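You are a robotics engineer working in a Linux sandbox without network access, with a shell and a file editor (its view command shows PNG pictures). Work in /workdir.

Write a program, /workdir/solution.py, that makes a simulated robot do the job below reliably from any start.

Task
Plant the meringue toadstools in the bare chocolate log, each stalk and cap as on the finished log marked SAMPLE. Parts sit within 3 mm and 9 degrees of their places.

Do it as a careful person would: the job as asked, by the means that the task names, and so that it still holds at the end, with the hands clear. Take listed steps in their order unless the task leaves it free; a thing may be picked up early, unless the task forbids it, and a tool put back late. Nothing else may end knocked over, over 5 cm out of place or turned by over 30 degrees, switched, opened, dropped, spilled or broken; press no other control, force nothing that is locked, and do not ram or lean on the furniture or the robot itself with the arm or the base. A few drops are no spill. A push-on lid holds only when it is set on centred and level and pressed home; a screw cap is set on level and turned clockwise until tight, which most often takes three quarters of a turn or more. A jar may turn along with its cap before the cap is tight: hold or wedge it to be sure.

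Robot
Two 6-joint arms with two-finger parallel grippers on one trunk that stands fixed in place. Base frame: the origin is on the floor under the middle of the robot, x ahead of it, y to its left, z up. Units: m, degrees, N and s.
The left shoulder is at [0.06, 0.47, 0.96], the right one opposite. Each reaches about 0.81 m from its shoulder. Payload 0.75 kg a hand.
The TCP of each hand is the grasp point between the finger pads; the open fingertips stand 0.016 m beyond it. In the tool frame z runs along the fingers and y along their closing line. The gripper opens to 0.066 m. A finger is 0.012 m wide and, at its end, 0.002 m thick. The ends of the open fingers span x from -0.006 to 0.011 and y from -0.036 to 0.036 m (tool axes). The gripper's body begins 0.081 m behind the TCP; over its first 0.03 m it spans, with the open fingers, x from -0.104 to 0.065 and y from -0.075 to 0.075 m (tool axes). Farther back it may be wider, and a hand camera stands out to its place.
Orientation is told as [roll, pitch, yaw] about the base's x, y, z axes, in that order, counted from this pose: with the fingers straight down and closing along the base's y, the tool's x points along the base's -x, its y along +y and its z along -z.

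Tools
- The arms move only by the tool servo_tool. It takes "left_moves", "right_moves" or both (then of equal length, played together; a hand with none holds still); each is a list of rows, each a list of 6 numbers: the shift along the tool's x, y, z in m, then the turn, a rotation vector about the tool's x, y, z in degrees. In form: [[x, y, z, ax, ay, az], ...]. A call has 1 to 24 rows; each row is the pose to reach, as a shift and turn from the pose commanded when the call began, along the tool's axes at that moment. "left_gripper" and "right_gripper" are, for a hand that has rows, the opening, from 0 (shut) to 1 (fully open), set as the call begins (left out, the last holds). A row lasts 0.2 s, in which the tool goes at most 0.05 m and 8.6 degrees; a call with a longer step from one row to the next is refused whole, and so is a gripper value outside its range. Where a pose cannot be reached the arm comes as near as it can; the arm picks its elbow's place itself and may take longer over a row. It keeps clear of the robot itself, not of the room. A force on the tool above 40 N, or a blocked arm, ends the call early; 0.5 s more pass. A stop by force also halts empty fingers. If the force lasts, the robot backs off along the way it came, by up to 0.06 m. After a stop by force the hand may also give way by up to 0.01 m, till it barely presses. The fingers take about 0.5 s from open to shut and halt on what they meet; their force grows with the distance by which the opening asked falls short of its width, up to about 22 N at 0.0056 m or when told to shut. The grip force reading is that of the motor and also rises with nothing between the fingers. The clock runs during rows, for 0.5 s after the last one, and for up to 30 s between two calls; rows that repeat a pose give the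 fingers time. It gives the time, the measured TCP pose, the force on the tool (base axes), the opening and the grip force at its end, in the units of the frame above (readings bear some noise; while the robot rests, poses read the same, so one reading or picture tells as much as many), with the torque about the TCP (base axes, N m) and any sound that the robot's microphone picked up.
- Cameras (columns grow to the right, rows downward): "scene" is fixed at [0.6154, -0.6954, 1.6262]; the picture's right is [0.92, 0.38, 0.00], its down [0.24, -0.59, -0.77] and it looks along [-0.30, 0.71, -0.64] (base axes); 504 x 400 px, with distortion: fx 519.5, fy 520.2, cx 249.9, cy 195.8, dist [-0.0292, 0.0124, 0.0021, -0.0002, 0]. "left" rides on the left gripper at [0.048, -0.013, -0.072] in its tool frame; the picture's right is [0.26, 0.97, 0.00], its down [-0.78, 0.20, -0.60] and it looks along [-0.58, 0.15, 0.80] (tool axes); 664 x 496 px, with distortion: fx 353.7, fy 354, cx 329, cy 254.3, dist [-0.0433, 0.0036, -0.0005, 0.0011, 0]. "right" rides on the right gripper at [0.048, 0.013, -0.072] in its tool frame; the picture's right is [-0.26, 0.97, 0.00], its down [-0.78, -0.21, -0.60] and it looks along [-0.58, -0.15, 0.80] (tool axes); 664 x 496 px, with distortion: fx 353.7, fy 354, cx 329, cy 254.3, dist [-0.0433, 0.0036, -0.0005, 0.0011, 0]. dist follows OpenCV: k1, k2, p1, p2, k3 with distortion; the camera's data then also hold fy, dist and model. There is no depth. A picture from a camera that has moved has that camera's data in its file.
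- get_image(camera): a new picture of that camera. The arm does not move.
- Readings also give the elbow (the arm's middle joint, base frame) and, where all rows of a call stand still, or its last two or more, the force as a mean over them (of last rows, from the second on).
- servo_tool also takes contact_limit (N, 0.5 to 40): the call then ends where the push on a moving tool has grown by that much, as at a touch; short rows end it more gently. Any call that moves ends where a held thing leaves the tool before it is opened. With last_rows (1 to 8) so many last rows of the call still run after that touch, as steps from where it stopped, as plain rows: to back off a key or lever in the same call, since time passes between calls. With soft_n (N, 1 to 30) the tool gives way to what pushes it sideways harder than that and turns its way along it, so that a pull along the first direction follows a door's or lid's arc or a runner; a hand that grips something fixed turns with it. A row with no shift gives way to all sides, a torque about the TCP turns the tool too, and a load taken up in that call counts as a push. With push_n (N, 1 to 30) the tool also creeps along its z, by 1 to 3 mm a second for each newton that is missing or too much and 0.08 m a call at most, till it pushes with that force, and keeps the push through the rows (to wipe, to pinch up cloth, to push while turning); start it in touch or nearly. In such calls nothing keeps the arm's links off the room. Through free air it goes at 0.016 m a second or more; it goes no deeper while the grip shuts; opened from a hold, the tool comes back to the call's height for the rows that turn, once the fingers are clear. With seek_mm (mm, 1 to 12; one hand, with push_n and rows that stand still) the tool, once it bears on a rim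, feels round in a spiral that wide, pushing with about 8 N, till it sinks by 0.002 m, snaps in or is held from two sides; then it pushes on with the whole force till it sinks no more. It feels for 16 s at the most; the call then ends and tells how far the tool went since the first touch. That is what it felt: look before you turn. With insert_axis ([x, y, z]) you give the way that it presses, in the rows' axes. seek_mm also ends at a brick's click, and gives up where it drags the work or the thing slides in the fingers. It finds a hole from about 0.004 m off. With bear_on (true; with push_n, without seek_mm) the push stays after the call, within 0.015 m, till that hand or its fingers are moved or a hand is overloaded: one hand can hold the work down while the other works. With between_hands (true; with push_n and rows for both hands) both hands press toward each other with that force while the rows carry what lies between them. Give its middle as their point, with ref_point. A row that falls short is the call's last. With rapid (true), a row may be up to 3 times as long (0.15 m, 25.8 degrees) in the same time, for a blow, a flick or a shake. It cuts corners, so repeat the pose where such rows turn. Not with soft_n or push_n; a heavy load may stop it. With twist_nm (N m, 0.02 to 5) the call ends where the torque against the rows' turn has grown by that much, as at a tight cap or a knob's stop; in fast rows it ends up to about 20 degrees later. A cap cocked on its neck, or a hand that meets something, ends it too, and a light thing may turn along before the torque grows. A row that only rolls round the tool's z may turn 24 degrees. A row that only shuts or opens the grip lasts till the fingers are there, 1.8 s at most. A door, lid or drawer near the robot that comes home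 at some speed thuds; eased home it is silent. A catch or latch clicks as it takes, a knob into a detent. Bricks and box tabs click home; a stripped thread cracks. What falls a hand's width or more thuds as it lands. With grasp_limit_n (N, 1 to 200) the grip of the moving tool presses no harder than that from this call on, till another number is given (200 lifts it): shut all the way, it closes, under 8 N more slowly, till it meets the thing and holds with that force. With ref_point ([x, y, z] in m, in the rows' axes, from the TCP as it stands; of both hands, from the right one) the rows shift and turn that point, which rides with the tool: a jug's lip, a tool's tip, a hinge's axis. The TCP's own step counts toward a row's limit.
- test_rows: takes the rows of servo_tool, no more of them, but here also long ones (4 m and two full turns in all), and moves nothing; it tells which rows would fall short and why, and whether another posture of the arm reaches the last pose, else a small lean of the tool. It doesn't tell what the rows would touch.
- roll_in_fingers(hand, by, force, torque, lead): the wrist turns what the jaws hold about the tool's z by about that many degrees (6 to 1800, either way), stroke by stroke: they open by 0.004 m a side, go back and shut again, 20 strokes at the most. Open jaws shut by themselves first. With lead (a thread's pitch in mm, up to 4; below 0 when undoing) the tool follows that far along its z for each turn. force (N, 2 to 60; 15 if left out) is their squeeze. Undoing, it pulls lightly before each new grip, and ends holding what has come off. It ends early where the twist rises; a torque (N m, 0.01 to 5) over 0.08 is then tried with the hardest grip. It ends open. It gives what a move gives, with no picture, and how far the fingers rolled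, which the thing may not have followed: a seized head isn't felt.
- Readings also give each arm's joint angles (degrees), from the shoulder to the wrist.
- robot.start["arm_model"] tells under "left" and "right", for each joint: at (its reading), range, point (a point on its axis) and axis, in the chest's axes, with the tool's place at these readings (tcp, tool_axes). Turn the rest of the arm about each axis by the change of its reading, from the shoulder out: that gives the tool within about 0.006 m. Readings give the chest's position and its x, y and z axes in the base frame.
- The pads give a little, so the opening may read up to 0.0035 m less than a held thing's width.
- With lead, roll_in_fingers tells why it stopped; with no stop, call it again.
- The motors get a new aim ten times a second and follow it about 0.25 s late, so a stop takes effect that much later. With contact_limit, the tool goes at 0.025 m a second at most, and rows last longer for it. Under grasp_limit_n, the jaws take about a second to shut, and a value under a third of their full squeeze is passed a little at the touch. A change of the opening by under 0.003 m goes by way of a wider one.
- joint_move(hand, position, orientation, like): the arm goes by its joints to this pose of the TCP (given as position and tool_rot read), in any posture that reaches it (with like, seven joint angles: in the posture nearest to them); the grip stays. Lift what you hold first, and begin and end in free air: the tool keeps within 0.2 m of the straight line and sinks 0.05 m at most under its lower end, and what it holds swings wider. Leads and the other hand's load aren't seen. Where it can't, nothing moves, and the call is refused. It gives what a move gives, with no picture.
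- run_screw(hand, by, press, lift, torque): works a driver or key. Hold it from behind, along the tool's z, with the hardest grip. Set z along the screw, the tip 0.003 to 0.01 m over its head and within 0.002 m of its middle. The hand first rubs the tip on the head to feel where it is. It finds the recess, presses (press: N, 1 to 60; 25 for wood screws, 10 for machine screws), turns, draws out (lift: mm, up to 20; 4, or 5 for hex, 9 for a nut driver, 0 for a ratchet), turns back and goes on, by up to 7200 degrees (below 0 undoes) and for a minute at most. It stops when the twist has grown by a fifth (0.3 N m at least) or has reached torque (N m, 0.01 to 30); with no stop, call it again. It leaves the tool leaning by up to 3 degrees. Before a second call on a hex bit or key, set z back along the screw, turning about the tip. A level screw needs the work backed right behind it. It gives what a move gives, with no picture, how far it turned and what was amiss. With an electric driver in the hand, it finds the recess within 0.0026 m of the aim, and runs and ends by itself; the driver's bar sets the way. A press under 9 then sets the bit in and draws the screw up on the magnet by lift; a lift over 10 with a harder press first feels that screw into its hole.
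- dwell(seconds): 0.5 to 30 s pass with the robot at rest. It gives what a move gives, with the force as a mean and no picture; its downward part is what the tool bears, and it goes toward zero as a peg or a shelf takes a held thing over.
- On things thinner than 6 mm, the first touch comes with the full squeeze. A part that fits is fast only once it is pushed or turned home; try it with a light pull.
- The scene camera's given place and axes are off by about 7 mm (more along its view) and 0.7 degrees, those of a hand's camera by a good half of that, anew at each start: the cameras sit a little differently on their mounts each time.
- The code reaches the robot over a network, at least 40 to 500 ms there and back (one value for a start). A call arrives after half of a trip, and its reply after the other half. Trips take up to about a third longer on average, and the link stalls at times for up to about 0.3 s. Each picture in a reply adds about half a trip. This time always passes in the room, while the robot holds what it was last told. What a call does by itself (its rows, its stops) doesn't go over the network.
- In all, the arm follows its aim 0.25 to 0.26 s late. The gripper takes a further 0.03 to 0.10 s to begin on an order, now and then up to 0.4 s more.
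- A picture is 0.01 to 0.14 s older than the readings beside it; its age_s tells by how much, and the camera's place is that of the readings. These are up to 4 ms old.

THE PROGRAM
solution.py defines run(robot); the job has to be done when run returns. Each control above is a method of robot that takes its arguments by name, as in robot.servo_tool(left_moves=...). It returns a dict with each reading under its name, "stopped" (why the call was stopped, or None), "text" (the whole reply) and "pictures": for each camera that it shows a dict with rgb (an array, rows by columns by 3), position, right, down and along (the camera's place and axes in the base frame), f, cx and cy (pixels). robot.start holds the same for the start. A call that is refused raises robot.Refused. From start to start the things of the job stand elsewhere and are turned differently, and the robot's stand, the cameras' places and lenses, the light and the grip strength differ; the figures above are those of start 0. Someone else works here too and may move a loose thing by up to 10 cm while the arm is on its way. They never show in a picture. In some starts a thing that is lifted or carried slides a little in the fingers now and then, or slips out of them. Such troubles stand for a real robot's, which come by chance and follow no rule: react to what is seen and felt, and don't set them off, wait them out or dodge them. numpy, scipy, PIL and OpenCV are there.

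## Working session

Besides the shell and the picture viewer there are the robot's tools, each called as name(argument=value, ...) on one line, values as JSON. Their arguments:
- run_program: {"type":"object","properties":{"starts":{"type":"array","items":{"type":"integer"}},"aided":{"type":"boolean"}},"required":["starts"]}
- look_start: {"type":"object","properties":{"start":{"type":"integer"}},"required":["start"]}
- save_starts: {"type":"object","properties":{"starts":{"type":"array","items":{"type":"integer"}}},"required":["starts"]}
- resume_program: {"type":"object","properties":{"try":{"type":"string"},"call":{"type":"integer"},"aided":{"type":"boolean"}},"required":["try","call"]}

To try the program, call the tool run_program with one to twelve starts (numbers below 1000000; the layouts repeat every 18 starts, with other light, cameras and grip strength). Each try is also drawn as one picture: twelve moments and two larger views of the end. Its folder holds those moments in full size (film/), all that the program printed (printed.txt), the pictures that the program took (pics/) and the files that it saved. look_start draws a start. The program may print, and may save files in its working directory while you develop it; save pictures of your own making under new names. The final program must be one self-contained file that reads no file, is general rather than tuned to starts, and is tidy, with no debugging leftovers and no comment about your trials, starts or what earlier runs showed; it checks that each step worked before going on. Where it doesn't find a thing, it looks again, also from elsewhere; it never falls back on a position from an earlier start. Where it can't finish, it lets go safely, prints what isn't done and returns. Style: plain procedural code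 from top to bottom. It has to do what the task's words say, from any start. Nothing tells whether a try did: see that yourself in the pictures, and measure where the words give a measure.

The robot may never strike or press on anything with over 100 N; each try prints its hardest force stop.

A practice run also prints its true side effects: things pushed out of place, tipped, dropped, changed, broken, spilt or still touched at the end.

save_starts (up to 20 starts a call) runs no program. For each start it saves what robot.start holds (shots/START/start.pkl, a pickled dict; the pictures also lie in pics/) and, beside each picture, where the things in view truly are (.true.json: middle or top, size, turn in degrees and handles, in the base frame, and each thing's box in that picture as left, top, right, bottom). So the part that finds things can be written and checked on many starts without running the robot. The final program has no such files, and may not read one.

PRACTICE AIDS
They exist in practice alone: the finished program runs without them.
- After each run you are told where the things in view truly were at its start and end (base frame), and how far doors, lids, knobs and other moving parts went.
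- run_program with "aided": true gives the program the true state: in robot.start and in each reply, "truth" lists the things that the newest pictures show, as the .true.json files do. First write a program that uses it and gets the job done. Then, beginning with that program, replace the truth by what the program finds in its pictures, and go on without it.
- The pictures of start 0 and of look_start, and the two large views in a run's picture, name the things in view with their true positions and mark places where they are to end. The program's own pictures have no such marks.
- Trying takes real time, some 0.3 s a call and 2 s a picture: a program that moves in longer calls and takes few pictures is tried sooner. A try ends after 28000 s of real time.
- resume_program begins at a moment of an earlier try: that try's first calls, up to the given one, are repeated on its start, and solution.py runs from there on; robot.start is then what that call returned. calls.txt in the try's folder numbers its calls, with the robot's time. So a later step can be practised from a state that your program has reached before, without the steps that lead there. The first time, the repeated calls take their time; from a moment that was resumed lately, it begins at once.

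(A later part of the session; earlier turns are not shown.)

```bash
cd /workdir; ls; wc -l parts/*.py; cat mk.sh; cat solution.py
```

```text
__pycache__
an1.py
an10.py
an11.py
an12.py
an13.py
an14.py
an15.py
an16.py
an17.py
an2.py
an20.py
an21.py
an22.py
an23.py
an24.py
an25.py
an26.py
an27.py
an28.py
an29.py
an3.py
an30.py
an31.py
an32.py
an33.py
an34.py
an35.py
an36.py
an37.py
an38.py
an39.py
an4.py
an40.py
an41.py
an42.py
an43.py
an44.py
an45.py
an46.py
an47.py
an48.py
an49.py
an5.py
an50.py
an51.py
an52.py
an6.py
an7.py
an8.py
an9.py
data.py
dev.py
dev014.py
dev018.py
dev019.py
dev020.py
dev022.py
drv.py
ev14.py
exp1.py
hist.py
kin.py
lg.py
lib0.py
mk.sh
mont.py
parts
pics
plot.py
prof.py
pv.py
reach.py
rec.py
runs
sfm.py
shots
solution.py
start0
truths.txt
v
vis0.py
   89 parts/10_base.py
  247 parts/20_arm.py
   54 parts/30_cam.py
  130 parts/35_finger.py
  111 parts/40_calib.py
   26 parts/42_shapes.py
   95 parts/45_tones.py
   81 parts/50_logs.py
  175 parts/55_parts.py
  268 parts/60_plan.py
   31 parts/70_survey.py
  163 parts/75_scene.py
  319 parts/80_handle.py
   70 parts/90_main.py
 1859 total
#!/bin/bash
cd /workdir; cat parts/*.py > dev.py
import sys; sys.path.insert(0,'/workdir')
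import drv
def run(robot):
    drv.main(robot)
```

```bash
cd /workdir; cat parts/10_base.py parts/20_arm.py parts/30_cam.py parts/35_finger.py
```

```text
"""Plant the meringue toadstools in the bare chocolate log as on the SAMPLE log.

The hands survey the table, calibrate themselves on those pictures and read the sample. Then every
stalk and every cap is found, picked, measured in the fingers, set in its place and checked.
Lengths are in metres, poses are 4x4 matrices in the base frame.
"""
import cv2
import numpy as np
from scipy import ndimage, sparse
from scipy.optimize import linear_sum_assignment
from scipy.sparse.csgraph import connected_components
from scipy.spatial.transform import Rotation

HANDS = ("left", "right")
UP = np.array([0.0, 0.0, 1.0])
FINGERS_DOWN = np.diag([-1.0, 1.0, -1.0])
JOINTS = [0, 1, 3, 4, 5, 6]     # the third of the seven listed joints is fixed
FULL_OPENING = 0.066
UPPER_ARM, FOREARM, CRANK = 0.3059, 0.3, 0.196      # the upper arm is cranked by that angle
STRETCH = 0.597                 # farthest useful distance from shoulder to wrist


# ---------------------------------------------------------------- geometry

def turn(vector):
    return cv2.Rodrigues(np.asarray(vector, float))[0]


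def turn_of(matrix):
    return Rotation.from_matrix(matrix[:3, :3]).as_rotvec()


def pose(rotation=np.eye(3), place=(0, 0, 0)):
    result = np.eye(4)
    result[:3, :3], result[:3, 3] = rotation, place
    return result


def inverse(a):
    return pose(a[:3, :3].T, -a[:3, :3].T @ a[:3, 3])


def apply(a, points):
    return np.asarray(points) @ a[:3, :3].T + a[:3, 3]


def nudged(a, step):
    """The pose shifted by step[:3] and turned about its own origin by step[3:], in the outer axes."""
    return pose(turn(step[3:6]) @ a[:3, :3], a[:3, 3] + step[:3])


def shifted(a, shift):
    return pose(a[:3, :3], a[:3, 3] + shift)


def gap(a, b):
    """The step that takes pose a to pose b."""
    return np.r_[b[:3, 3] - a[:3, 3], turn_of(b[:3, :3] @ a[:3, :3].T)]


def length(v):
    return np.sqrt(np.einsum("...i,...i", v, v))


def unit(v):
    return v / np.maximum(length(v), 1e-12)[..., None]


def cross_matrix(v):
    return np.cross(np.eye(3), np.asarray(v)[..., None, :])


def swing(a, b):
    """The shortest rotation that takes direction a to direction b."""
    axis = np.cross(a, b)
    return turn(unit(axis) * np.arctan2(length(axis), a @ b))


def lean(a):
    """Degrees between a pose's z axis and the vertical."""
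    return np.degrees(np.arccos(np.clip(a[2, 2], -1, 1)))


def hand_axes(heading, tilt, spin=0.0):
    """Tool axes with the fingers tilted from straight down toward the heading (degrees)."""
    heading, tilt, spin = np.radians([heading, tilt, spin])
    return turn([0, 0, heading]) @ turn([0, -tilt, 0]) @ FINGERS_DOWN @ turn([0, 0, spin])


# ---------------------------------------------------------------- arms

# By how many degrees a motor's aim has to lead its joint: sag, friction, and their change per metre
# of reach. These are first guesses; every move refines them.
LEAD_GUESS = [[0, 0.15, 0, 0], [-1.38, 1.14, -3.5, 1.8], [-0.3, 0.35, 0.3, -0.6],
              [0, 0.17, 0, 0], [-0.16, 0.17, -0.7, 0], [0, 0.15, 0, 0]]
LEAD_DOUBT = [[0.05, 0.06, 0.1, 0.1], [0.15, 0.15, 0.8, 0.5], [0.15, 0.15, 0.8, 0.4],
              [0.06, 0.08, 0.2, 0.1], [0.08, 0.1, 0.3, 0.2], [0.05, 0.06, 0.1, 0.1]]


def make_arm(robot, hand):
    """An arm's model. 'errors' holds joint offsets (6), camera mount error (6) and link sag (2)."""
    start = robot.start
    model = start["arm_model"][hand]
    chest = np.array(start["chest position"])
    tool = pose(Rotation.from_matrix(np.transpose(model["tool_axes"])).as_matrix(), model["tcp"] + chest)
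    arm = {"hand": hand, "zero": np.radians(model["at"])[JOINTS], "range": np.radians(model["range"])[JOINTS],
           "points": np.array(model["point"])[JOINTS] + chest, "axes": unit(np.array(model["axis"])[JOINTS]),
           "tool": tool, "errors": np.zeros(14), "parked": True, "load": None}
    arm["shoulder"] = arm["points"][1]
    arm["hand_length"] = length(arm["points"][4] - tool[:3, 3])
    arm["mount"] = inverse(tool) @ given_camera(start["pictures"][hand])
    arm["tool_in_camera"] = inverse(arm["mount"])
    arm["lead"] = np.radians(LEAD_GUESS)
    arm["lead_doubt"] = np.array([np.diag(np.radians(row) ** 2) for row in LEAD_DOUBT])
    note_readings(arm, start)
    hold_here(robot, arm)
    return arm


def chain(arm, q):
    """The tool's pose by the motors' angles, with the joints' axes and points."""
    total, axes, points = np.eye(4), [], []
    for axis, point, angle in zip(arm["axes"], arm["points"], q - arm["zero"]):
        axes.append(total[:3, :3] @ axis)
        points.append(apply(total, point))
        rotation = turn(axis * angle)
        total = total @ pose(rotation, point - rotation @ point)
    return total @ arm["tool"], np.array(axes), np.array(points)


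def true_camera(arm, q, errors=None):
    errors = arm["errors"] if errors is None else errors
    points = chain(arm, q)[2]
    levers = length((points[4] - points[1:3])[:, :2])
    sag = np.r_[0, errors[12:] * levers, 0, 0, 0]
    return chain(arm, q + errors[:6] + sag)[0] @ arm["mount"] @ nudged(np.eye(4), errors[6:12])


def true_tool(arm, q=None):
    return true_camera(arm, arm["q"] if q is None else q) @ arm["tool_in_camera"]


def joints_for(arm, goal, q, calibrated=True):
    """Motor angles near q that bring the tool to the goal, or None."""
    q = q.copy()
    for _ in range(40):
        tool, axes, points = chain(arm, q)
        miss = gap(true_tool(arm, q) if calibrated else tool, goal)
        if length(miss) < 2e-5:
            return q
        jacobian = np.r_[np.cross(axes, tool[:3, 3] - points).T, axes.T]
        step = np.linalg.solve(jacobian.T @ jacobian + 1e-6 * np.eye(6), jacobian.T @ miss)
        q += step / max(1, np.abs(step).max() / 0.3)
        q[2] = max(q[2], 0.21)
    return None


def rough_posture(arm, goals):
    """Motor angles for many tool poses at once, elbow up, to about a degree; also which ones the joints allow."""
    wrist = goals[:, :3, 3] - arm["hand_length"] * goals[:, :3, 2] - arm["shoulder"]
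    span, sense = np.minimum(length(wrist), 0.605), np.sign(arm["axes"][0, 2])
    waist, slant = np.arctan2(wrist[:, 1], wrist[:, 0]), np.arctan2(length(wrist[:, :2]), wrist[:, 2])
    upper = slant - np.arccos((UPPER_ARM ** 2 + span ** 2 - FOREARM ** 2) / (2 * UPPER_ARM * span)) - CRANK
    fore = slant + np.arccos((FOREARM ** 2 + span ** 2 - UPPER_ARM ** 2) / (2 * FOREARM * span))
    rest = Rotation.from_euler("ZY", np.c_[waist, fore]).as_matrix().transpose(0, 2, 1) @ goals[:, :3, :3]
    roll, twist = np.arctan2(rest[:, 1, 2], rest[:, 0, 2]), np.arctan2(rest[:, 2, 1], -rest[:, 2, 0])
    bend = np.arccos(np.clip(rest[:, 2, 2], -1, 1))
    q = np.c_[sense * waist, upper, fore - upper, sense * roll, bend, sense * twist] - arm["errors"][:6]
    usable = (q > arm["range"][:, 0] + 0.1).all(1) & (q < arm["range"][:, 1] - 0.1).all(1)
    return q, usable & (bend > 0.3)


def posture_for(arm, goal):
    rough = rough_posture(arm, goal[None])[0][0]
    exact = joints_for(arm, goal, rough)
    return np.clip(rough if exact is None else exact, *(arm["range"] + [0.03, -0.03]).T)


def bearing(arm, place):
    return np.degrees(np.arctan2(place[1] - arm["shoulder"][1], place[0] - arm["shoulder"][0]))


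def stretch(arm, goal):
    return length(goal[..., :3, 3] - arm["hand_length"] * goal[..., :3, 2] - arm["shoulder"])


def within_reach(arm, goal, limit=STRETCH - 0.007):
    """The goal, drawn level toward the shoulder as far as needed."""
    wrist = goal[:3, 3] - arm["hand_length"] * goal[:3, 2] - arm["shoulder"]
    excess = length(wrist[:2]) - np.sqrt(limit ** 2 - wrist[2] ** 2)
    return shifted(goal, -max(excess, 0) * np.r_[unit(wrist[:2]), 0])


def note_readings(arm, reply):
    hand = arm["hand"]
    axes = Rotation.from_euler("xyz", reply[hand + "_tool_rot"], degrees=True).as_matrix() @ FINGERS_DOWN
    read = np.radians(reply[hand + "_joint angles"])[JOINTS]
    exact = joints_for(arm, pose(axes, reply[hand + "_position"]), read, calibrated=False)
    arm["q"] = read if exact is None else exact
    arm["opening"] = reply[hand + "_grip_width"]


def lead_terms(arm, q, way):
    reach = length((chain(arm, q)[2][4] - arm["shoulder"])[:2]) - 0.45
    return np.c_[np.ones(6), way, np.full(6, reach), way * reach]


def learn_lead(arm, aim, way, travelled):
    """Kalman step: a joint that was driven one way rests at that edge of its friction band."""
    terms = lead_terms(arm, arm["q"], way)
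    stuck = travelled * way < np.radians(0.03)
    seen = aim - arm["q"] + stuck * way * np.radians(0.06)
    for j in np.flatnonzero(way):
        doubt = arm["lead_doubt"][j]
        doubt[0, 0] += np.radians(0.035 + min(0.06, 0.2 * length(travelled))) ** 2
        doubt[1, 1] += np.radians(0.02) ** 2
        gain = doubt @ terms[j] / (terms[j] @ doubt @ terms[j] + np.radians(0.1) ** 2)
        arm["lead"][j] += gain * np.clip(seen[j] - terms[j] @ arm["lead"][j], -0.02, 0.02)
        doubt -= np.outer(gain, terms[j] @ doubt)


def aim_for(arm, q, way):
    """The motors' aim that drives the joints to q, each the given way."""
    return np.clip(q + (lead_terms(arm, q, way) * arm["lead"]).sum(1), *(arm["range"] + [0.02, -0.02]).T)


def subdivided(arm, before, after):
    """Aims that lead from one to the other in steps short enough for a row."""
    step = gap(chain(arm, before)[0], chain(arm, after)[0])
    if length(step[:3]) < 0.045 and length(step[3:]) < 0.135:
        return [after]
    return subdivided(arm, before, (before + after) / 2) + subdivided(arm, (before + after) / 2, after)


def hold_here(robot, arm):
    """Rows count from the pose last commanded, so command a known one: that which keeps the arm where it is."""
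    arm["aim"] = aim_for(arm, arm["q"], np.zeros(6))
    tool = chain(arm, arm["aim"])[0]
    angles = Rotation.from_matrix(tool[:3, :3] @ FINGERS_DOWN).as_euler("xyz", degrees=True)
    try:
        note_readings(arm, robot.joint_move(hand=arm["hand"], position=tool[:3, 3].tolist(), orientation=angles.tolist(),
                                            like=np.insert(np.degrees(arm["aim"]), 2, 0).tolist()))
    except robot.Refused as refusal:
        print(arm["hand"], "arm:", refusal)


def send(robot, arm, aims, **options):
    """Send motor aims as rows; returns why the arm stopped, if it did."""
    aims = sum((subdivided(arm, before, after) for before, after in zip([arm["aim"], *aims], aims)), [])
    for first in range(0, len(aims), 24):
        steps = [inverse(chain(arm, arm["aim"])[0]) @ chain(arm, aim)[0] for aim in aims[first:first + 24]]
        rows = [np.r_[step[:3, 3], np.degrees(turn_of(step))].tolist() for step in steps]
        reply = robot.servo_tool(**{arm["hand"] + "_moves": rows}, **options)
        note_readings(arm, reply)
        arm["aim"] = aims[first + len(rows) - 1]
        if reply["stopped"] or "out of reach" in reply["text"] or np.abs(arm["aim"] - arm["q"]).max() > np.radians(10):
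            stopped = reply["stopped"] or "it can't follow"
            print(arm["hand"], "arm stopped:", stopped)
            hold_here(robot, arm)
            return stopped
    return None


def follow(robot, arm, path, learn=True):
    """Run through a path of motor angles, each joint led by what its sag and friction need.

    The last row takes most of the lead for friction off again, as the joints would creep on under it.
    """
    begin = arm["q"].copy()
    anchor, way, aims = begin.copy(), np.zeros(6), []
    for q in path:
        moved = np.abs(q - anchor) > np.radians(0.025)
        way[moved], anchor[moved] = np.sign(q - anchor)[moved], q[moved]
        aims.append(np.where(way == 0, arm["aim"], aim_for(arm, q, way)))
    slack = np.where(way == 0, arm["aim"], aim_for(arm, path[-1], 0.3 * way))
    stopped = send(robot, arm, aims + aims[-1:] * 2 + [slack])
    if learn and not stopped:
        learn_lead(arm, aims[-1], way, arm["q"] - begin)
    return stopped


def eased(distance, step):
    """Fractions of a way, in rows of about that step, slowing toward both ends."""
    count = int(1.5 * distance / step) + 2
    s = np.arange(1, count + 1) / count
    return s * s * (3 - 2 * s)


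def sweep_to(arm, q_from, q_to):
    span = gap(chain(arm, q_from)[0], chain(arm, q_to)[0])
    distance = max(length(span[:3]), 0.3 * np.abs(q_to - q_from).max())
    return [q_from + (q_to - q_from) * s for s in eased(distance, 0.036)]


def line_to(arm, q_from, goal, step):
    """Motor angles along a straight line of the true tool, as far as the arm reaches."""
    here, path = true_tool(arm, q_from), [q_from]
    span = gap(here, goal)
    for s in eased(max(length(span[:3]), step * length(span[3:]) / 0.08), step):
        q = joints_for(arm, within_reach(arm, nudged(here, s * span), STRETCH + 0.004), path[-1])
        path.append(path[-1] if q is None else q)
    return path[1:]


def settle(robot, arm, goal, point, across, along):
    """Trim the tool onto the goal, mostly with the finer wrist joints; what counts is that point of the tool."""
    weights = 1 / np.array([0.0002, 0.0002, 0.0004, 0.012, 0.012, 0.02])
    reluctance = np.diag(1 / np.radians([0.25, 0.5, 0.5, 1, 1, 1]))
    for attempt in range(9):
        miss = gap(true_tool(arm) @ pose(place=point), goal @ pose(place=point))
        slack = 1 + max(attempt - 5, 0) / 3
        if length(miss[:2]) < slack * across and abs(miss[2]) < slack * along and length(miss[3:]) < slack * 0.025:
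            return True
        if attempt == 8 or length(miss[:3]) > 0.015 or length(miss[3:]) > 0.12:
            break
        tool, axes, points = chain(arm, arm["q"])
        jacobian = np.r_[np.cross(axes, apply(tool, point) - points).T, axes.T] * weights[:, None]
        free = np.ones(6, bool)
        for _ in range(2):
            step = np.zeros(6)
            step[free] = np.linalg.lstsq(np.r_[jacobian, reluctance][:, free], np.r_[miss * weights, np.zeros(6)], rcond=None)[0]
            free = np.abs(step) > np.radians(0.05)
        if follow(robot, arm, [arm["q"] + step / 2, arm["q"] + step]):
            return False
    return length(miss[:2]) < 3 * across and abs(miss[2]) < 3.5 * along and length(miss[3:]) < 0.1


def dipped(arm, q, point, height):
    """Motor angles that bring a point of the tool to that height by the shoulder alone, which keeps it in line."""
    q = q.copy()
    for _ in range(3):
        place = apply(true_tool(arm, q), point)
        q[1] += (place[2] - height) / length((place - arm["shoulder"])[:2])
    return q


# ---------------------------------------------------------------- pictures

def given_camera(picture):
    axes = np.c_[picture["right"], picture["down"], picture["along"]]
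    return pose(Rotation.from_matrix(axes).as_matrix(), picture["position"])


def take_view(robot, arm):
    picture = robot.get_image(camera=arm["hand"])["pictures"][arm["hand"]]
    return {"arm": arm, "q": arm["q"], "camera": true_camera(arm, arm["q"]), "opening": arm["opening"], "rgb": picture["rgb"],
            "focal": np.array([picture["f"], picture["fy"]]), "centre": np.array([picture["cx"], picture["cy"]]),
            "dist": np.array(picture["dist"], float)}


def project(view, points):
    local = apply(inverse(view["camera"]), points)
    return distorted(view, local[..., :2] / np.maximum(local[..., 2:], 1e-3))


def distorted(view, flat):
    x, y = np.moveaxis(flat, -1, 0)
    k1, k2, p1, p2, k3 = view["dist"]
    r = np.minimum(x * x + y * y, 3.0)
    gain = 1 + r * (k1 + r * (k2 + r * k3))
    bent = np.stack([x * gain + 2 * p1 * x * y + p2 * (r + 2 * x * x),
                     y * gain + p1 * (r + 2 * y * y) + 2 * p2 * x * y], -1)
    return bent * view["focal"] + view["centre"]


def rays(view, pixels):
    """Directions in the camera's axes, scaled to z = 1."""
    bent = (np.asarray(pixels, float).reshape(-1, 1, 2) - view["centre"]) / view["focal"]
    flat = cv2.undistortPoints(bent, np.eye(3), view["dist"]).reshape(-1, 2)
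    return np.c_[flat, np.ones(len(flat))]


def on_plane(view, pixels, height):
    ways = rays(view, pixels) @ view["camera"][:3, :3].T
    eye = view["camera"][:3, 3]
    return eye + ways * (height - eye[2]) / np.minimum(ways[:, 2:], -1e-3)


def sample(image, pixels, outside=0):
    """The image's values at these pixels. Images are kept in few bits; only the patch that is needed is widened."""
    if not pixels.size:
        return np.zeros(pixels.shape[:-1] + image.shape[2:], np.float32)
    columns, rows = (np.clip(pixels[..., k], -2, image.shape[1 - k] + 1).astype(np.float32).reshape(-1, pixels.shape[-2])
                     for k in (0, 1))
    left, top = (int(min(max(grid.min(), 0), size - 2)) for grid, size in zip((columns, rows), image.shape[1::-1]))
    patch = image[top:int(rows.max()) + 3, left:int(columns.max()) + 3].astype(np.float32)
    values = cv2.remap(patch, columns - left, rows - top, cv2.INTER_LINEAR, borderValue=(outside,) * 3)
    return values.reshape(pixels.shape[:-1] + image.shape[2:])


# ---------------------------------------------------------------- outlines

def flattened(view, points):
    local = apply(inverse(view["camera"]), points)
    return (local[:, :2] / np.maximum(local[:, 2:], 0.004)).astype(np.float32)


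def silhouette(view, solids, margin=0):
    """Mask of convex solids, each given by its corners, grown by a margin in pixels."""
    mask = np.zeros(view["rgb"].shape[:2], np.uint8)
    for corners in solids:
        if apply(inverse(view["camera"]), corners)[:, 2].max() < 0.01:
            continue
        hull = cv2.convexHull(flattened(view, corners))[:, 0]
        rim = hull[:, None] + np.linspace(0, 1, 12)[:, None] * (np.roll(hull, -1, 0) - hull)[:, None]
        rim = [np.int32(np.clip(distorted(view, rim.reshape(-1, 2)), -2e4, 2e4) * 8)]
        cv2.fillPoly(mask, rim, 1, shift=3)
        if margin:
            cv2.polylines(mask, rim, True, 1, 2 * margin, shift=3)
    return mask


def outline(view, solids, count, cover=()):
    """Points along the joint outline of convex solids, with outward normals square to the line of sight."""
    flats = [flattened(view, corners) for corners in (*solids, *cover)]
    orders = [cv2.convexHull(flat, returnPoints=False)[:, 0] for flat in flats]
    hulls = [flat[order] for flat, order in zip(flats, orders)]
    spacing = sum(cv2.arcLength(hull, True) for hull in hulls[:len(solids)]) / count + 1e-6
    points, normals = [], []
    for k, corners in enumerate(solids):
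        ring, flat = corners[np.r_[orders[k], orders[k][0]]], np.r_[hulls[k], hulls[k][:1]]
        way = np.r_[0, np.cumsum(length(np.diff(flat, axis=0)))]
        place = np.interp(np.arange(spacing / 2, way[-1], spacing), way, np.arange(len(way)))
        side = np.minimum(place.astype(int), len(ring) - 2)
        along = ring[side + 1] - ring[side]
        spots = ring[side] + (place - side)[:, None] * along
        seen = flattened(view, spots)
        free = np.ones(len(spots), bool)
        for hull in hulls[:k] + hulls[k + 1:]:
            sides, offsets = unit(np.roll(hull, -1, 0) - hull), seen[:, None] - hull
            free &= (sides[:, 0] * offsets[..., 1] - sides[:, 1] * offsets[..., 0]).min(1) < -0.002
        points.append(spots[free])
        normals.append(unit(np.cross(along, spots - view["camera"][:3, 3]))[free])
    return np.vstack(points), np.vstack(normals)


def scan(view, image, points, normals, reach):
    """Profiles of an image across an outline, two samples a pixel; also a pixel's size at each point."""
    size = length(points - view["camera"][:3, 3]) / view["focal"][0]
    steps = np.arange(-2 * reach, 2 * reach + 1) / 2
    pixels = project(view, points[:, None] + (size[:, None] * steps)[..., None] * normals[:, None])
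    return sample(image, pixels, np.nan), size


def strongest(strength):
    """Where along each profile the strength peaks, in pixels from the middle, and how high."""
    strength = np.nan_to_num(strength)
    rows, best = np.arange(len(strength)), strength[:, 1:-1].argmax(1) + 1
    before, peak, after = strength[rows, best - 1], strength[rows, best], strength[rows, best + 1]
    between = np.clip(0.5 * (after - before) / np.maximum(2 * peak - before - after, 1e-9), -0.5, 0.5)
    return (best + between - (strength.shape[1] - 1) / 2) / 2, peak


def fit_edges(views, edges, guess, spread, reaches, begin=None):
    """Move a model from the guess, or from begin, until its outline lies on the pictures' edges.

    edges(view, pose, reach) gives points, normals, the edges' offsets in pixels, their weights and a pixel's size.
    spread is the guess's uncertainty. Blur may swell the whole outline a little, which is the seventh unknown.
    Returns the pose and the share of the outline that fits.
    """
    estimate, firmness = guess if begin is None else begin, np.eye(7) / 0.7 ** 2
    firmness[:6, :6] = np.linalg.inv(spread) if spread.ndim == 2 else np.diag(spread ** -2.0)
    for reach in reaches:
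        points, normals, offsets, weights, size = map(np.concatenate, zip(*[edges(v, estimate, reach) for v in views]))
        slope = np.c_[normals, np.cross(points - estimate[:3, 3], normals), size] / size[:, None]
        moved, step = np.r_[gap(guess, estimate), 0], np.zeros(7)
        for scale in np.geomspace(reach / 2, max(0.6, reach / 6), 4):
            trust = weights / (1 + ((offsets - slope @ step) / scale) ** 2) ** 2 / (1.5 * scale) ** 2
            step = np.linalg.solve(slope.T @ (slope * trust[:, None]) + firmness, slope.T @ (trust * offsets) - firmness @ moved)
        estimate = nudged(estimate, step)
    fitting = weights * (np.abs(offsets - slope @ step) < 1.3)
    return estimate, fitting.sum() / max(len(fitting), 10)


# ---------------------------------------------------------------- fingers

# A finger's wedge and its root in the tool frame (mm), y counted outward from half the opening.
FINGER = [np.array([(8.3, 0, 16), (8.3, 2.3, 16), (-1.4, 0, 15.9), (-1.4, 2.3, 15.9),
                    (19.4, 5.2, -38.4), (19.4, 25, -38.4), (-21.4, 5.4, -40), (-21.4, 25, -40)]) / 1000,
          np.array([(x, y, z) for x, z in ((19.4, -38.4), (25.5, -44), (27.5, -50), (26.5, -58), (21, -75), (-27, -75), (-21.4, -40))
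                    for y in (1.3 - z / 10, 25.5)]) / 1000]


def fingers(tool, opening):
    """Both wedges, then both roots."""
    return [apply(tool, (piece + [0, opening / 2, 0]) * [1, side, 1]) for piece in FINGER for side in (1, -1)]


def finger_mask(view, margin):
    tool = view["camera"] @ view["arm"]["tool_in_camera"]
    return silhouette(view, fingers(tool, view["opening"]), margin)


def calibrate_fingers(arm, views):
    """Find the open fingers in the hand's own pictures, which tells how the camera sits on its mount."""
    view = dict(views[0], camera=np.eye(4))
    grey = np.mean([v["rgb"].mean(2) for v in views], 0).astype(np.float32)
    grey /= np.median(grey)

    def rim(tool):
        pieces = fingers(tool, view["opening"])
        points, normals = outline(view, pieces[:2], 300, pieces[2:])
        near = apply(inverse(tool), points)[:, 2] > -0.025
        return points[near], normals[near]

    def edges(_, tool, reach):
        points, normals = rim(tool)
        profile, size = scan(view, grey, points, normals, reach)
        offsets, peak = strongest(ndimage.gaussian_filter1d(profile, 1.5, order=1))
        return points, normals, offsets, np.clip(peak / 0.03, 0, 1), size

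    points, normals = rim(arm["tool_in_camera"])
    shifts = np.mgrid[-12:13:1.5, -12:13:1.5, -18:19:2.0].reshape(3, -1).T / 1000
    outside, inside = (sample(grey, project(view, points + shifts[:, None] + d * normals), 0.5) for d in (0.0015, -0.0015))
    guess = shifted(arm["tool_in_camera"], shifts[np.clip(outside - inside, -0.3, 0.3).sum(1).argmax()])
    arm["tool_in_camera"], share = fit_edges([view], edges, guess, np.r_[[0.003] * 3, [0.004] * 3], (8, 4, 3))
    arm["errors"][6:12] = gap(np.eye(4), inverse(arm["tool_in_camera"] @ arm["mount"]))
    return share > 0.6
```

```bash
cd /workdir; cat parts/40_calib.py parts/42_shapes.py parts/45_tones.py parts/50_logs.py
```

```text
# ---------------------------------------------------------------- self-calibration

ERROR_SPREAD = np.r_[np.radians([0.7, 0.7, 0.7, 2.5, 2.5, 2.5]), [0.001] * 3, np.radians([0.3] * 3), np.radians([1.5] * 2)]
VIEW_SPREAD = np.r_[[0.0004] * 3, np.radians([0.05] * 3)]


def features(view):
    if "features" not in view:
        green = view["rgb"][..., 1] / np.percentile(view["rgb"][..., 1], 98)
        grey = np.clip(235 * green ** 0.6, 0, 255).astype(np.uint8)
        free = 1 - finger_mask(view, margin=8)
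        spots, words = cv2.SIFT_create(2000, contrastThreshold=0.012).detectAndCompute(grey, free)
        pixels = np.array([s.pt for s in spots]) - 0.25
        view["features"] = rays(view, pixels), np.sqrt(words / words.sum(1, keepdims=True))
    return view["features"]


def matches(a, b):
    (rays_a, words_a), (rays_b, words_b) = features(a), features(b)
    likeness = words_a @ words_b.T
    rows, best, back = np.arange(len(words_a)), likeness.argmax(1), likeness.argmax(0)
    first = 1 - likeness[rows, best]
    likeness[rows, best] = 0
    keep = (first < 0.64 * (1 - likeness.max(1))) & (back[best] == rows)
    i, j = rows[keep], best[keep]
    if len(i) >= 20:
        fits = cv2.findEssentialMat(rays_a[i, :2], rays_b[j, :2], np.eye(3), cv2.RANSAC, 0.999, 0.003, 300)[1]
        if fits is not None and fits.sum() >= 15:
            return i[fits[:, 0] > 0], j[fits[:, 0] > 0]
    return i[:0], j[:0]


def tracks(views):
    """Sightings of common points: which view, which point, and the ray."""
    firsts = np.cumsum([0] + [len(features(v)[0]) for v in views])
    links = [np.zeros((0, 2), int)]
    for a, view in enumerate(views):
        for b in range(a):
            if view["camera"][:3, 2] @ views[b]["camera"][:3, 2] > 0.3:
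                i, j = matches(view, views[b])
                links.append(np.c_[i + firsts[a], j + firsts[b]])
    links = np.vstack(links)
    graph = sparse.coo_matrix((np.ones(len(links)), links.T), shape=(firsts[-1],) * 2)
    label = connected_components(graph, directed=False)[1]
    seer = np.repeat(np.arange(len(views)), np.diff(firsts))
    seers = np.bincount(np.unique(np.c_[label, seer], axis=0)[:, 0])
    keep = ((seers >= 2) & (seers >= 0.75 * np.bincount(label)))[label]
    return seer[keep], np.unique(label[keep], return_inverse=True)[1], np.vstack([features(v)[0] for v in views])[keep]


def block_rows(blocks, columns, width):
    """Sparse matrix whose k-th pair of rows holds blocks[k] in block column columns[k]."""
    shape = (2 * len(blocks), width * blocks.shape[2])
    return sparse.bsr_matrix((blocks, columns, np.arange(len(blocks) + 1)), shape=shape).tocsr()


def calibrate(arms, views):
    """Bundle adjustment of both arms' errors on the views; returns the points that were seen well."""
    seer, point, ray = tracks(views)
    count, points_count = len(views), point.max() + 1
    cameras = np.array([v["camera"] for v in views])
    ways = unit(np.einsum("nij,nj->ni", cameras[seer, :3, :3], ray))
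    ranges = np.where(ways[:, 2] < -0.15, 0.28 / np.maximum(-ways[:, 2], 0.15), 1.5)
    points = np.zeros((points_count, 3))
    np.add.at(points, point, cameras[seer, :3, 3] + ranges[:, None] * ways)
    points /= np.bincount(point)[:, None]

    coupling = np.c_[np.zeros((6 * count, 28)), np.eye(6 * count)]
    for k, view in enumerate(views):
        arm, first = view["arm"], 14 * HANDS.index(view["arm"]["hand"])
        here = true_camera(arm, view["q"])
        for e, change in enumerate(np.eye(14) * 1e-4):
            coupling[6 * k:6 * k + 6, first + e] = gap(here, true_camera(arm, view["q"], arm["errors"] + change)) / 1e-4
    stiffness = 1 / np.r_[ERROR_SPREAD, ERROR_SPREAD, np.tile(VIEW_SPREAD, count)] ** 2
    state = expected = np.r_[arms["left"]["errors"], arms["right"]["errors"], np.zeros(6 * count)]

    for stage, scale in enumerate([30] * 4 + [12] * 4 + [5] * 4 + [2] * 4 + [0.8] * 8):
        for k, hand in enumerate(HANDS):
            arms[hand]["errors"] = state[14 * k:14 * k + 14].copy()
        for view, offset in zip(views, state[28:].reshape(-1, 6)):
            view["camera"] = nudged(true_camera(view["arm"], view["q"]), offset)
        cameras = np.array([v["camera"] for v in views])[seer]
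        reach = points[point] - cameras[:, :3, 3]
        local = np.einsum("nji,nj->ni", cameras[:, :3, :3], reach)
        depth = np.maximum(local[:, 2:], 0.03)
        focal = views[0]["focal"][0]
        miss = focal * (local[:, :2] / depth - ray[:, :2])
        weight = (local[:, 2] > 0.03) / np.hypot(1, length(miss) / scale) / max(0.5, scale / 3)
        slope = np.concatenate([np.broadcast_to(np.eye(2), (len(ray), 2, 2)), -(local[:, :2] / depth)[..., None]], 2)
        by_point = (focal * weight / depth[:, 0])[:, None, None] * slope @ cameras[:, :3, :3].transpose(0, 2, 1)
        by_camera = block_rows(np.concatenate([-by_point, by_point @ cross_matrix(reach)], 2), seer, count)
        normal = np.zeros((points_count, 3, 3))
        np.add.at(normal, point, by_point.transpose(0, 2, 1) @ by_point)
        spread = np.linalg.inv(normal + np.eye(3) * (10 + 1e-6 * np.trace(normal, axis1=1, axis2=2))[:, None, None])
        solve_points = sparse.bsr_matrix((spread, np.arange(points_count), np.arange(points_count + 1))).tocsr()
        by_point = block_rows(by_point, point, points_count)
        residual, mixed = (miss * weight[:, None]).ravel(), by_camera.T @ by_point
        reduced = (by_camera.T @ by_camera - mixed @ solve_points @ mixed.T).toarray()
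        pull = by_camera.T @ residual - mixed @ (solve_points @ (by_point.T @ residual))
        step = -np.linalg.solve(coupling.T @ reduced @ coupling + np.diag(stiffness),
                                coupling.T @ pull + stiffness * (state - expected))
        state = state + step
        points -= (solve_points @ (by_point.T @ residual + mixed.T @ (coupling @ step))).reshape(-1, 3)

    good = length(miss) < 1.2
    print("calibration: %.0f%% of %d sightings fit, views off the model by %.1f mm"
          % (100 * good.mean(), len(good), 1000 * length(state[28:].reshape(-1, 6)[:, :3]).mean()))
    sure = (np.bincount(point, good) >= 3) & (np.trace(spread, axis1=1, axis2=2) < 0.004 ** 2)
    return points[sure]


# ---------------------------------------------------------------- shapes

STALKS = {"short": 0.036, "tall": 0.050}                        # heights
CAPS = {"yellow": 0.0176, "brown": 0.0196, "red": 0.0216}       # radii
FAMILIES = [list(STALKS)] + [[cap] for cap in CAPS]             # kinds that share a colour
CAP_HEIGHT, STALK_RADIUS = 0.0185, 0.009


def lathe(profile):
    angles = np.linspace(0, 2 * np.pi, 28, endpoint=False)
    return np.array([(r * np.cos(a), r * np.sin(a), z) for r, z in profile for a in angles]) / 1000


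def stalk_shape(h):
    return [lathe([(7.7, 0), (9, 1.4), (9, 12), (8.4, h / 2), (6.8, h - 12), (5.2, h - 9.8)]),
            lathe([(5.2, h - 10), (5.2, h - 3), (3, h)])]


def cap_shape(r):
    return [lathe([(r - 1.5, 0.3), (r, 2)] + [(r * np.cos(a), 7.5 + 11 * np.sin(a)) for a in np.linspace(0, 1.45, 8)])]


# Convex pieces of each kind of part, standing on the origin with z up.
SHAPES = {kind: stalk_shape(1000 * h) for kind, h in STALKS.items()} | {kind: cap_shape(1000 * r) for kind, r in CAPS.items()}


# ---------------------------------------------------------------- colours

def raw_tones(view):
    """Red and blue against green, and green itself, as logarithms; NaN on the fingers."""
    red, green, blue = cv2.split(np.log(cv2.GaussianBlur(view["rgb"].astype(np.float32), (0, 0), 0.8) + 2))
    result = cv2.merge([red - green, blue - green, green])
    result[finger_mask(view, margin=3) > 0] = np.nan
    return result


def learn_wood(arm, views):
    """The table fills most of what the survey shows; its hue is this camera's reference for all colours."""
    seen = np.vstack([raw_tones(view)[:200:4, ::4].reshape(-1, 3) for view in views])
    seen = seen[np.isfinite(seen[:, 0])]
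    arm["wood"] = np.median(seen[seen[:, 2] > np.median(seen[:, 2]) - 0.3], 0)
    for _ in range(5):
        arm["wood"] = np.median(seen[length((seen - arm["wood"])[:, :2]) < 0.05], 0)


def tones(view):
    """Redness, blueness and brightness compared with the table's wood."""
    if "tones" not in view:
        result = raw_tones(view) - view["arm"]["wood"]
        upper = result[:300:4, ::4].reshape(-1, 3)
        wood = upper[(length(upper[:, :2]) < 0.035) & (upper[:, 2] > -0.5), 2]
        result[..., 2] -= np.percentile(wood, 65) if len(wood) > 200 else 0.1
        view["tones"] = result.astype(np.float16)
    return view["tones"]


def ramp(value, zero, one):
    return np.clip((value - zero) / (one - zero), 0, 1)


def marble_tint(coolness, on_board):
    """Meringue is only a little warmer than marble, so the board's own tint in this picture sets the limit."""
    seen = coolness[on_board & (np.abs(coolness - 0.16) < 0.02)]
    marble = np.median(seen) if len(seen) > 3000 else 0.158
    return np.where(on_board, 0.85 * ramp(coolness - marble, -0.02, -0.007), 0.3 * ramp(coolness, 0.122, 0.147))


def likeness(view, stuff):
    """How much each pixel looks like that stuff, from 0 to 1."""
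    stuff = "meringue" if stuff in STALKS else stuff
    if stuff not in view:
        red, blue, light = cv2.split(tones(view).astype(np.float32))
        if stuff == "pale":
            result = ramp(blue, 0.02, 0.07) * ramp(red, -0.01, -0.045) * ramp(light, -0.7, -0.4)
        elif stuff == "meringue":
            result = likeness(view, "pale") * (1 - marble_tint(blue - 0.07 * np.maximum(light, 0), view["marble"] > 0))
        elif stuff == "red":
            result = ramp(red, 0.22, 0.5) * ramp(blue, -0.15, -0.03)
        elif stuff == "brown":
            result = ramp(red, 0.12, 0.23) * ramp(red, 0.5, 0.4) * ramp(blue, -0.04, -0.16) * ramp(light, -1.2, -0.9)
        elif stuff == "yellow":
            result = ramp(blue, -0.12, -0.4) * ramp(red, 0.22, 0.14) * ramp(red, -0.12, -0.04)
        elif stuff == "wood":
            result = ramp(np.hypot(red, blue), 0.08, 0.04) * ramp(light, -0.6, -0.4)
        else:
            result = ramp(light, -0.25, -0.6)
        if stuff in CAPS:
            flecks = cv2.getStructuringElement(cv2.MORPH_ELLIPSE, (7, 7))
            result = np.where(np.isnan(result), np.nan, cv2.morphologyEx(np.nan_to_num(result), cv2.MORPH_CLOSE, flecks))
        view[stuff] = result.astype(np.float16)
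    return view[stuff]


def edges_across(view, points, normals, reach, stuff=None):
    """The sharpest changes of colour across an outline, as fit_edges needs them; best with that stuff inside only."""
    if "plain" not in view:
        view["plain"] = np.where(np.isnan(tones(view)), np.nan, view["rgb"]).astype(np.float16)
    colours, size = scan(view, view["plain"], points, normals, reach)
    slope = ndimage.gaussian_filter1d(colours, 1.5, axis=1, order=1) / (colours.mean(2, keepdims=True) / 2 + 70)
    strength = ((slope ** 2).sum(2) + 24 * slope.var(2)) ** 0.25 * np.exp(-0.3 * np.linspace(-1, 1, slope.shape[1]) ** 2)
    if stuff:
        aside = 2.5 * size[:, None] * normals
        inner = scan(view, likeness(view, "pale" if stuff in STALKS else stuff), points - aside, normals, reach)[0]
        outer = scan(view, likeness(view, stuff), points + aside, normals, reach)[0]
        strength *= (0.1 + inner) * (1 - 0.7 * np.nan_to_num(outer))
    offsets, peak = strongest(strength)
    seen = np.isfinite(strength[:, strength.shape[1] // 2])
    return points[seen], normals[seen], offsets[seen], ramp(peak, 0.04, 0.13)[seen], size[seen]


def from_above(views, stuff, grid, farthest=0.45):
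    """What each view shows of that stuff at the grid's points; NaN where it does not see them."""
    layers = [sample(likeness(view, stuff), project(view, grid), np.nan) for view in views]
    return np.array([np.where(length(grid - view["camera"][:3, 3]) < farthest, layer, np.nan)
                     for view, layer in zip(views, layers)])


def mean_seen(values, axis=0, damping=0.01):
    return np.nansum(values, axis) / (np.isfinite(values).sum(axis) + damping)


# ---------------------------------------------------------------- logs and board

PLATE, BOARD, LOG = (0.28, 0.11, 0.003), (0.36, 0.125, 0.008), (0.25, 0.076, 0.035)
HOLES = np.array([(0.096 - 0.048 * k, 0.008 * (-1) ** k, LOG[2]) for k in range(5)])
HOLE_RADIUS, HOLE_DEPTH, SOCKET_DEPTH = 0.01025, 0.013, 0.008
CELL = 0.004
TABLE = np.stack(np.meshgrid(np.arange(0.16, 0.78, CELL), np.arange(-0.62, 0.74, CELL), [0.0], indexing="ij"), -1)[:, :, 0]


def block(size, where):
    corners = np.mgrid[-1:2:2, -1:2:2, 0:3:2].reshape(3, -1).T * size / 2
    return apply(where, corners)


def upright(place, yaw=0.0):
    return pose(turn([0, 0, yaw]), place)


def table_level(points):
    """A first idea of the table's height: most of the well-seen points lie on or just above it."""
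    heights = points[(points[:, 0] > 0.25) & (points[:, 0] < 0.7), 2]
    return np.percentile(heights, 15) - 0.005


def find_slabs(views, stuff, size, level, count):
    """Rough poses of the flat rectangles of that stuff that lie on the table."""
    inner = mean_seen(from_above(views, stuff, TABLE + level * UP))
    outer = mean_seen(from_above(views, "wood", TABLE + level * UP))
    offsets = np.stack(np.meshgrid(*[np.arange(-55, 56) * CELL] * 2, indexing="ij"), -1)
    yaws, scores = np.radians(np.arange(0, 180, 3)), []
    for yaw in yaws:
        beyond = (np.abs(offsets @ turn([0, 0, yaw])[:2, :2]) - np.array(size[:2]) / 2).max(2)
        inside, ring = 1.0 * (beyond < 0), 1.0 * (beyond >= 0) * (beyond < 0.016)
        scores.append(cv2.filter2D(inner - outer, -1, inside / inside.sum(), borderType=cv2.BORDER_CONSTANT)
                      + cv2.filter2D(outer - inner, -1, ring / ring.sum(), borderType=cv2.BORDER_CONSTANT))
    best, score, found = np.argmax(scores, 0), np.max(scores, 0), []
    while len(found) < count and score.max() > 0.8:
        cell = np.unravel_index(score.argmax(), score.shape)
        found.append(upright(TABLE[cell] + level * UP, yaws[best[cell]]))
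        score[(np.abs(apply(inverse(found[-1]), TABLE)[..., :2]) < 0.8 * np.array(size[:2])).all(2)] = 0
    return found


def fit_slab(views, stuff, size, guess, load=None):
    def edges(view, where, reach):
        cover = [block(load, where)] if load else []
        return edges_across(view, *outline(view, [block(size, where)], 120, cover), reach, stuff)

    near = [view for view in views if length(view["camera"][:3, 3] - guess[:3, 3]) < 0.5]
    return fit_edges(near, edges, guess, np.r_[[0.005] * 3, 0.002, 0.002, 0.05], (16, 10, 6, 4, 3))[0]


def facing(views, log):
    """The log's pose or its half turn, whichever has the holes where the pictures show them."""
    disc = np.array([(r * np.cos(a), r * np.sin(a), 0) for r in (0.003, 0.007) for a in np.arange(8) * np.pi / 4])
    options = [log, log @ upright([0, 0, 0], np.pi)]
    light = [np.nanmean([sample(tones(view)[..., 2], project(view, apply(option, HOLES[:, None] + disc)), np.nan)
                         for view in views if (view["camera"][2, 3] - log[2, 3]) > 0.5 * length(view["camera"][:3, 3] - log[:3, 3])])
             for option in options]
    return options[np.argmin(light)]


def rim_edges(view, log, holes, reach):
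    angles = np.linspace(0, 2 * np.pi, 28, endpoint=False)
    spokes = np.c_[np.cos(angles), np.sin(angles), 0 * angles]
    points = apply(log, (HOLES[holes][:, None] + HOLE_RADIUS * spokes).reshape(-1, 3))
    along = np.tile(np.cross(spokes, UP), (len(holes), 1)) @ log[:3, :3].T
    return edges_across(view, points, unit(np.cross(along, points - view["camera"][:3, 3])), reach)


def fit_log(views, guess, holes, spread):
    """The log's pose from its plate's outline and the rims of these empty holes."""
    def edges(view, where, reach):
        found = [edges_across(view, *outline(view, [block(PLATE, where)], 150, [block(LOG, where)]), reach, "dark")]
        if holes:
            found.append(rim_edges(view, where, holes, min(reach, 5)))
        return [np.concatenate(column) for column in zip(*found)]

    return fit_edges(views, edges, guess, spread, (14, 8, 5, 3))[0]
```

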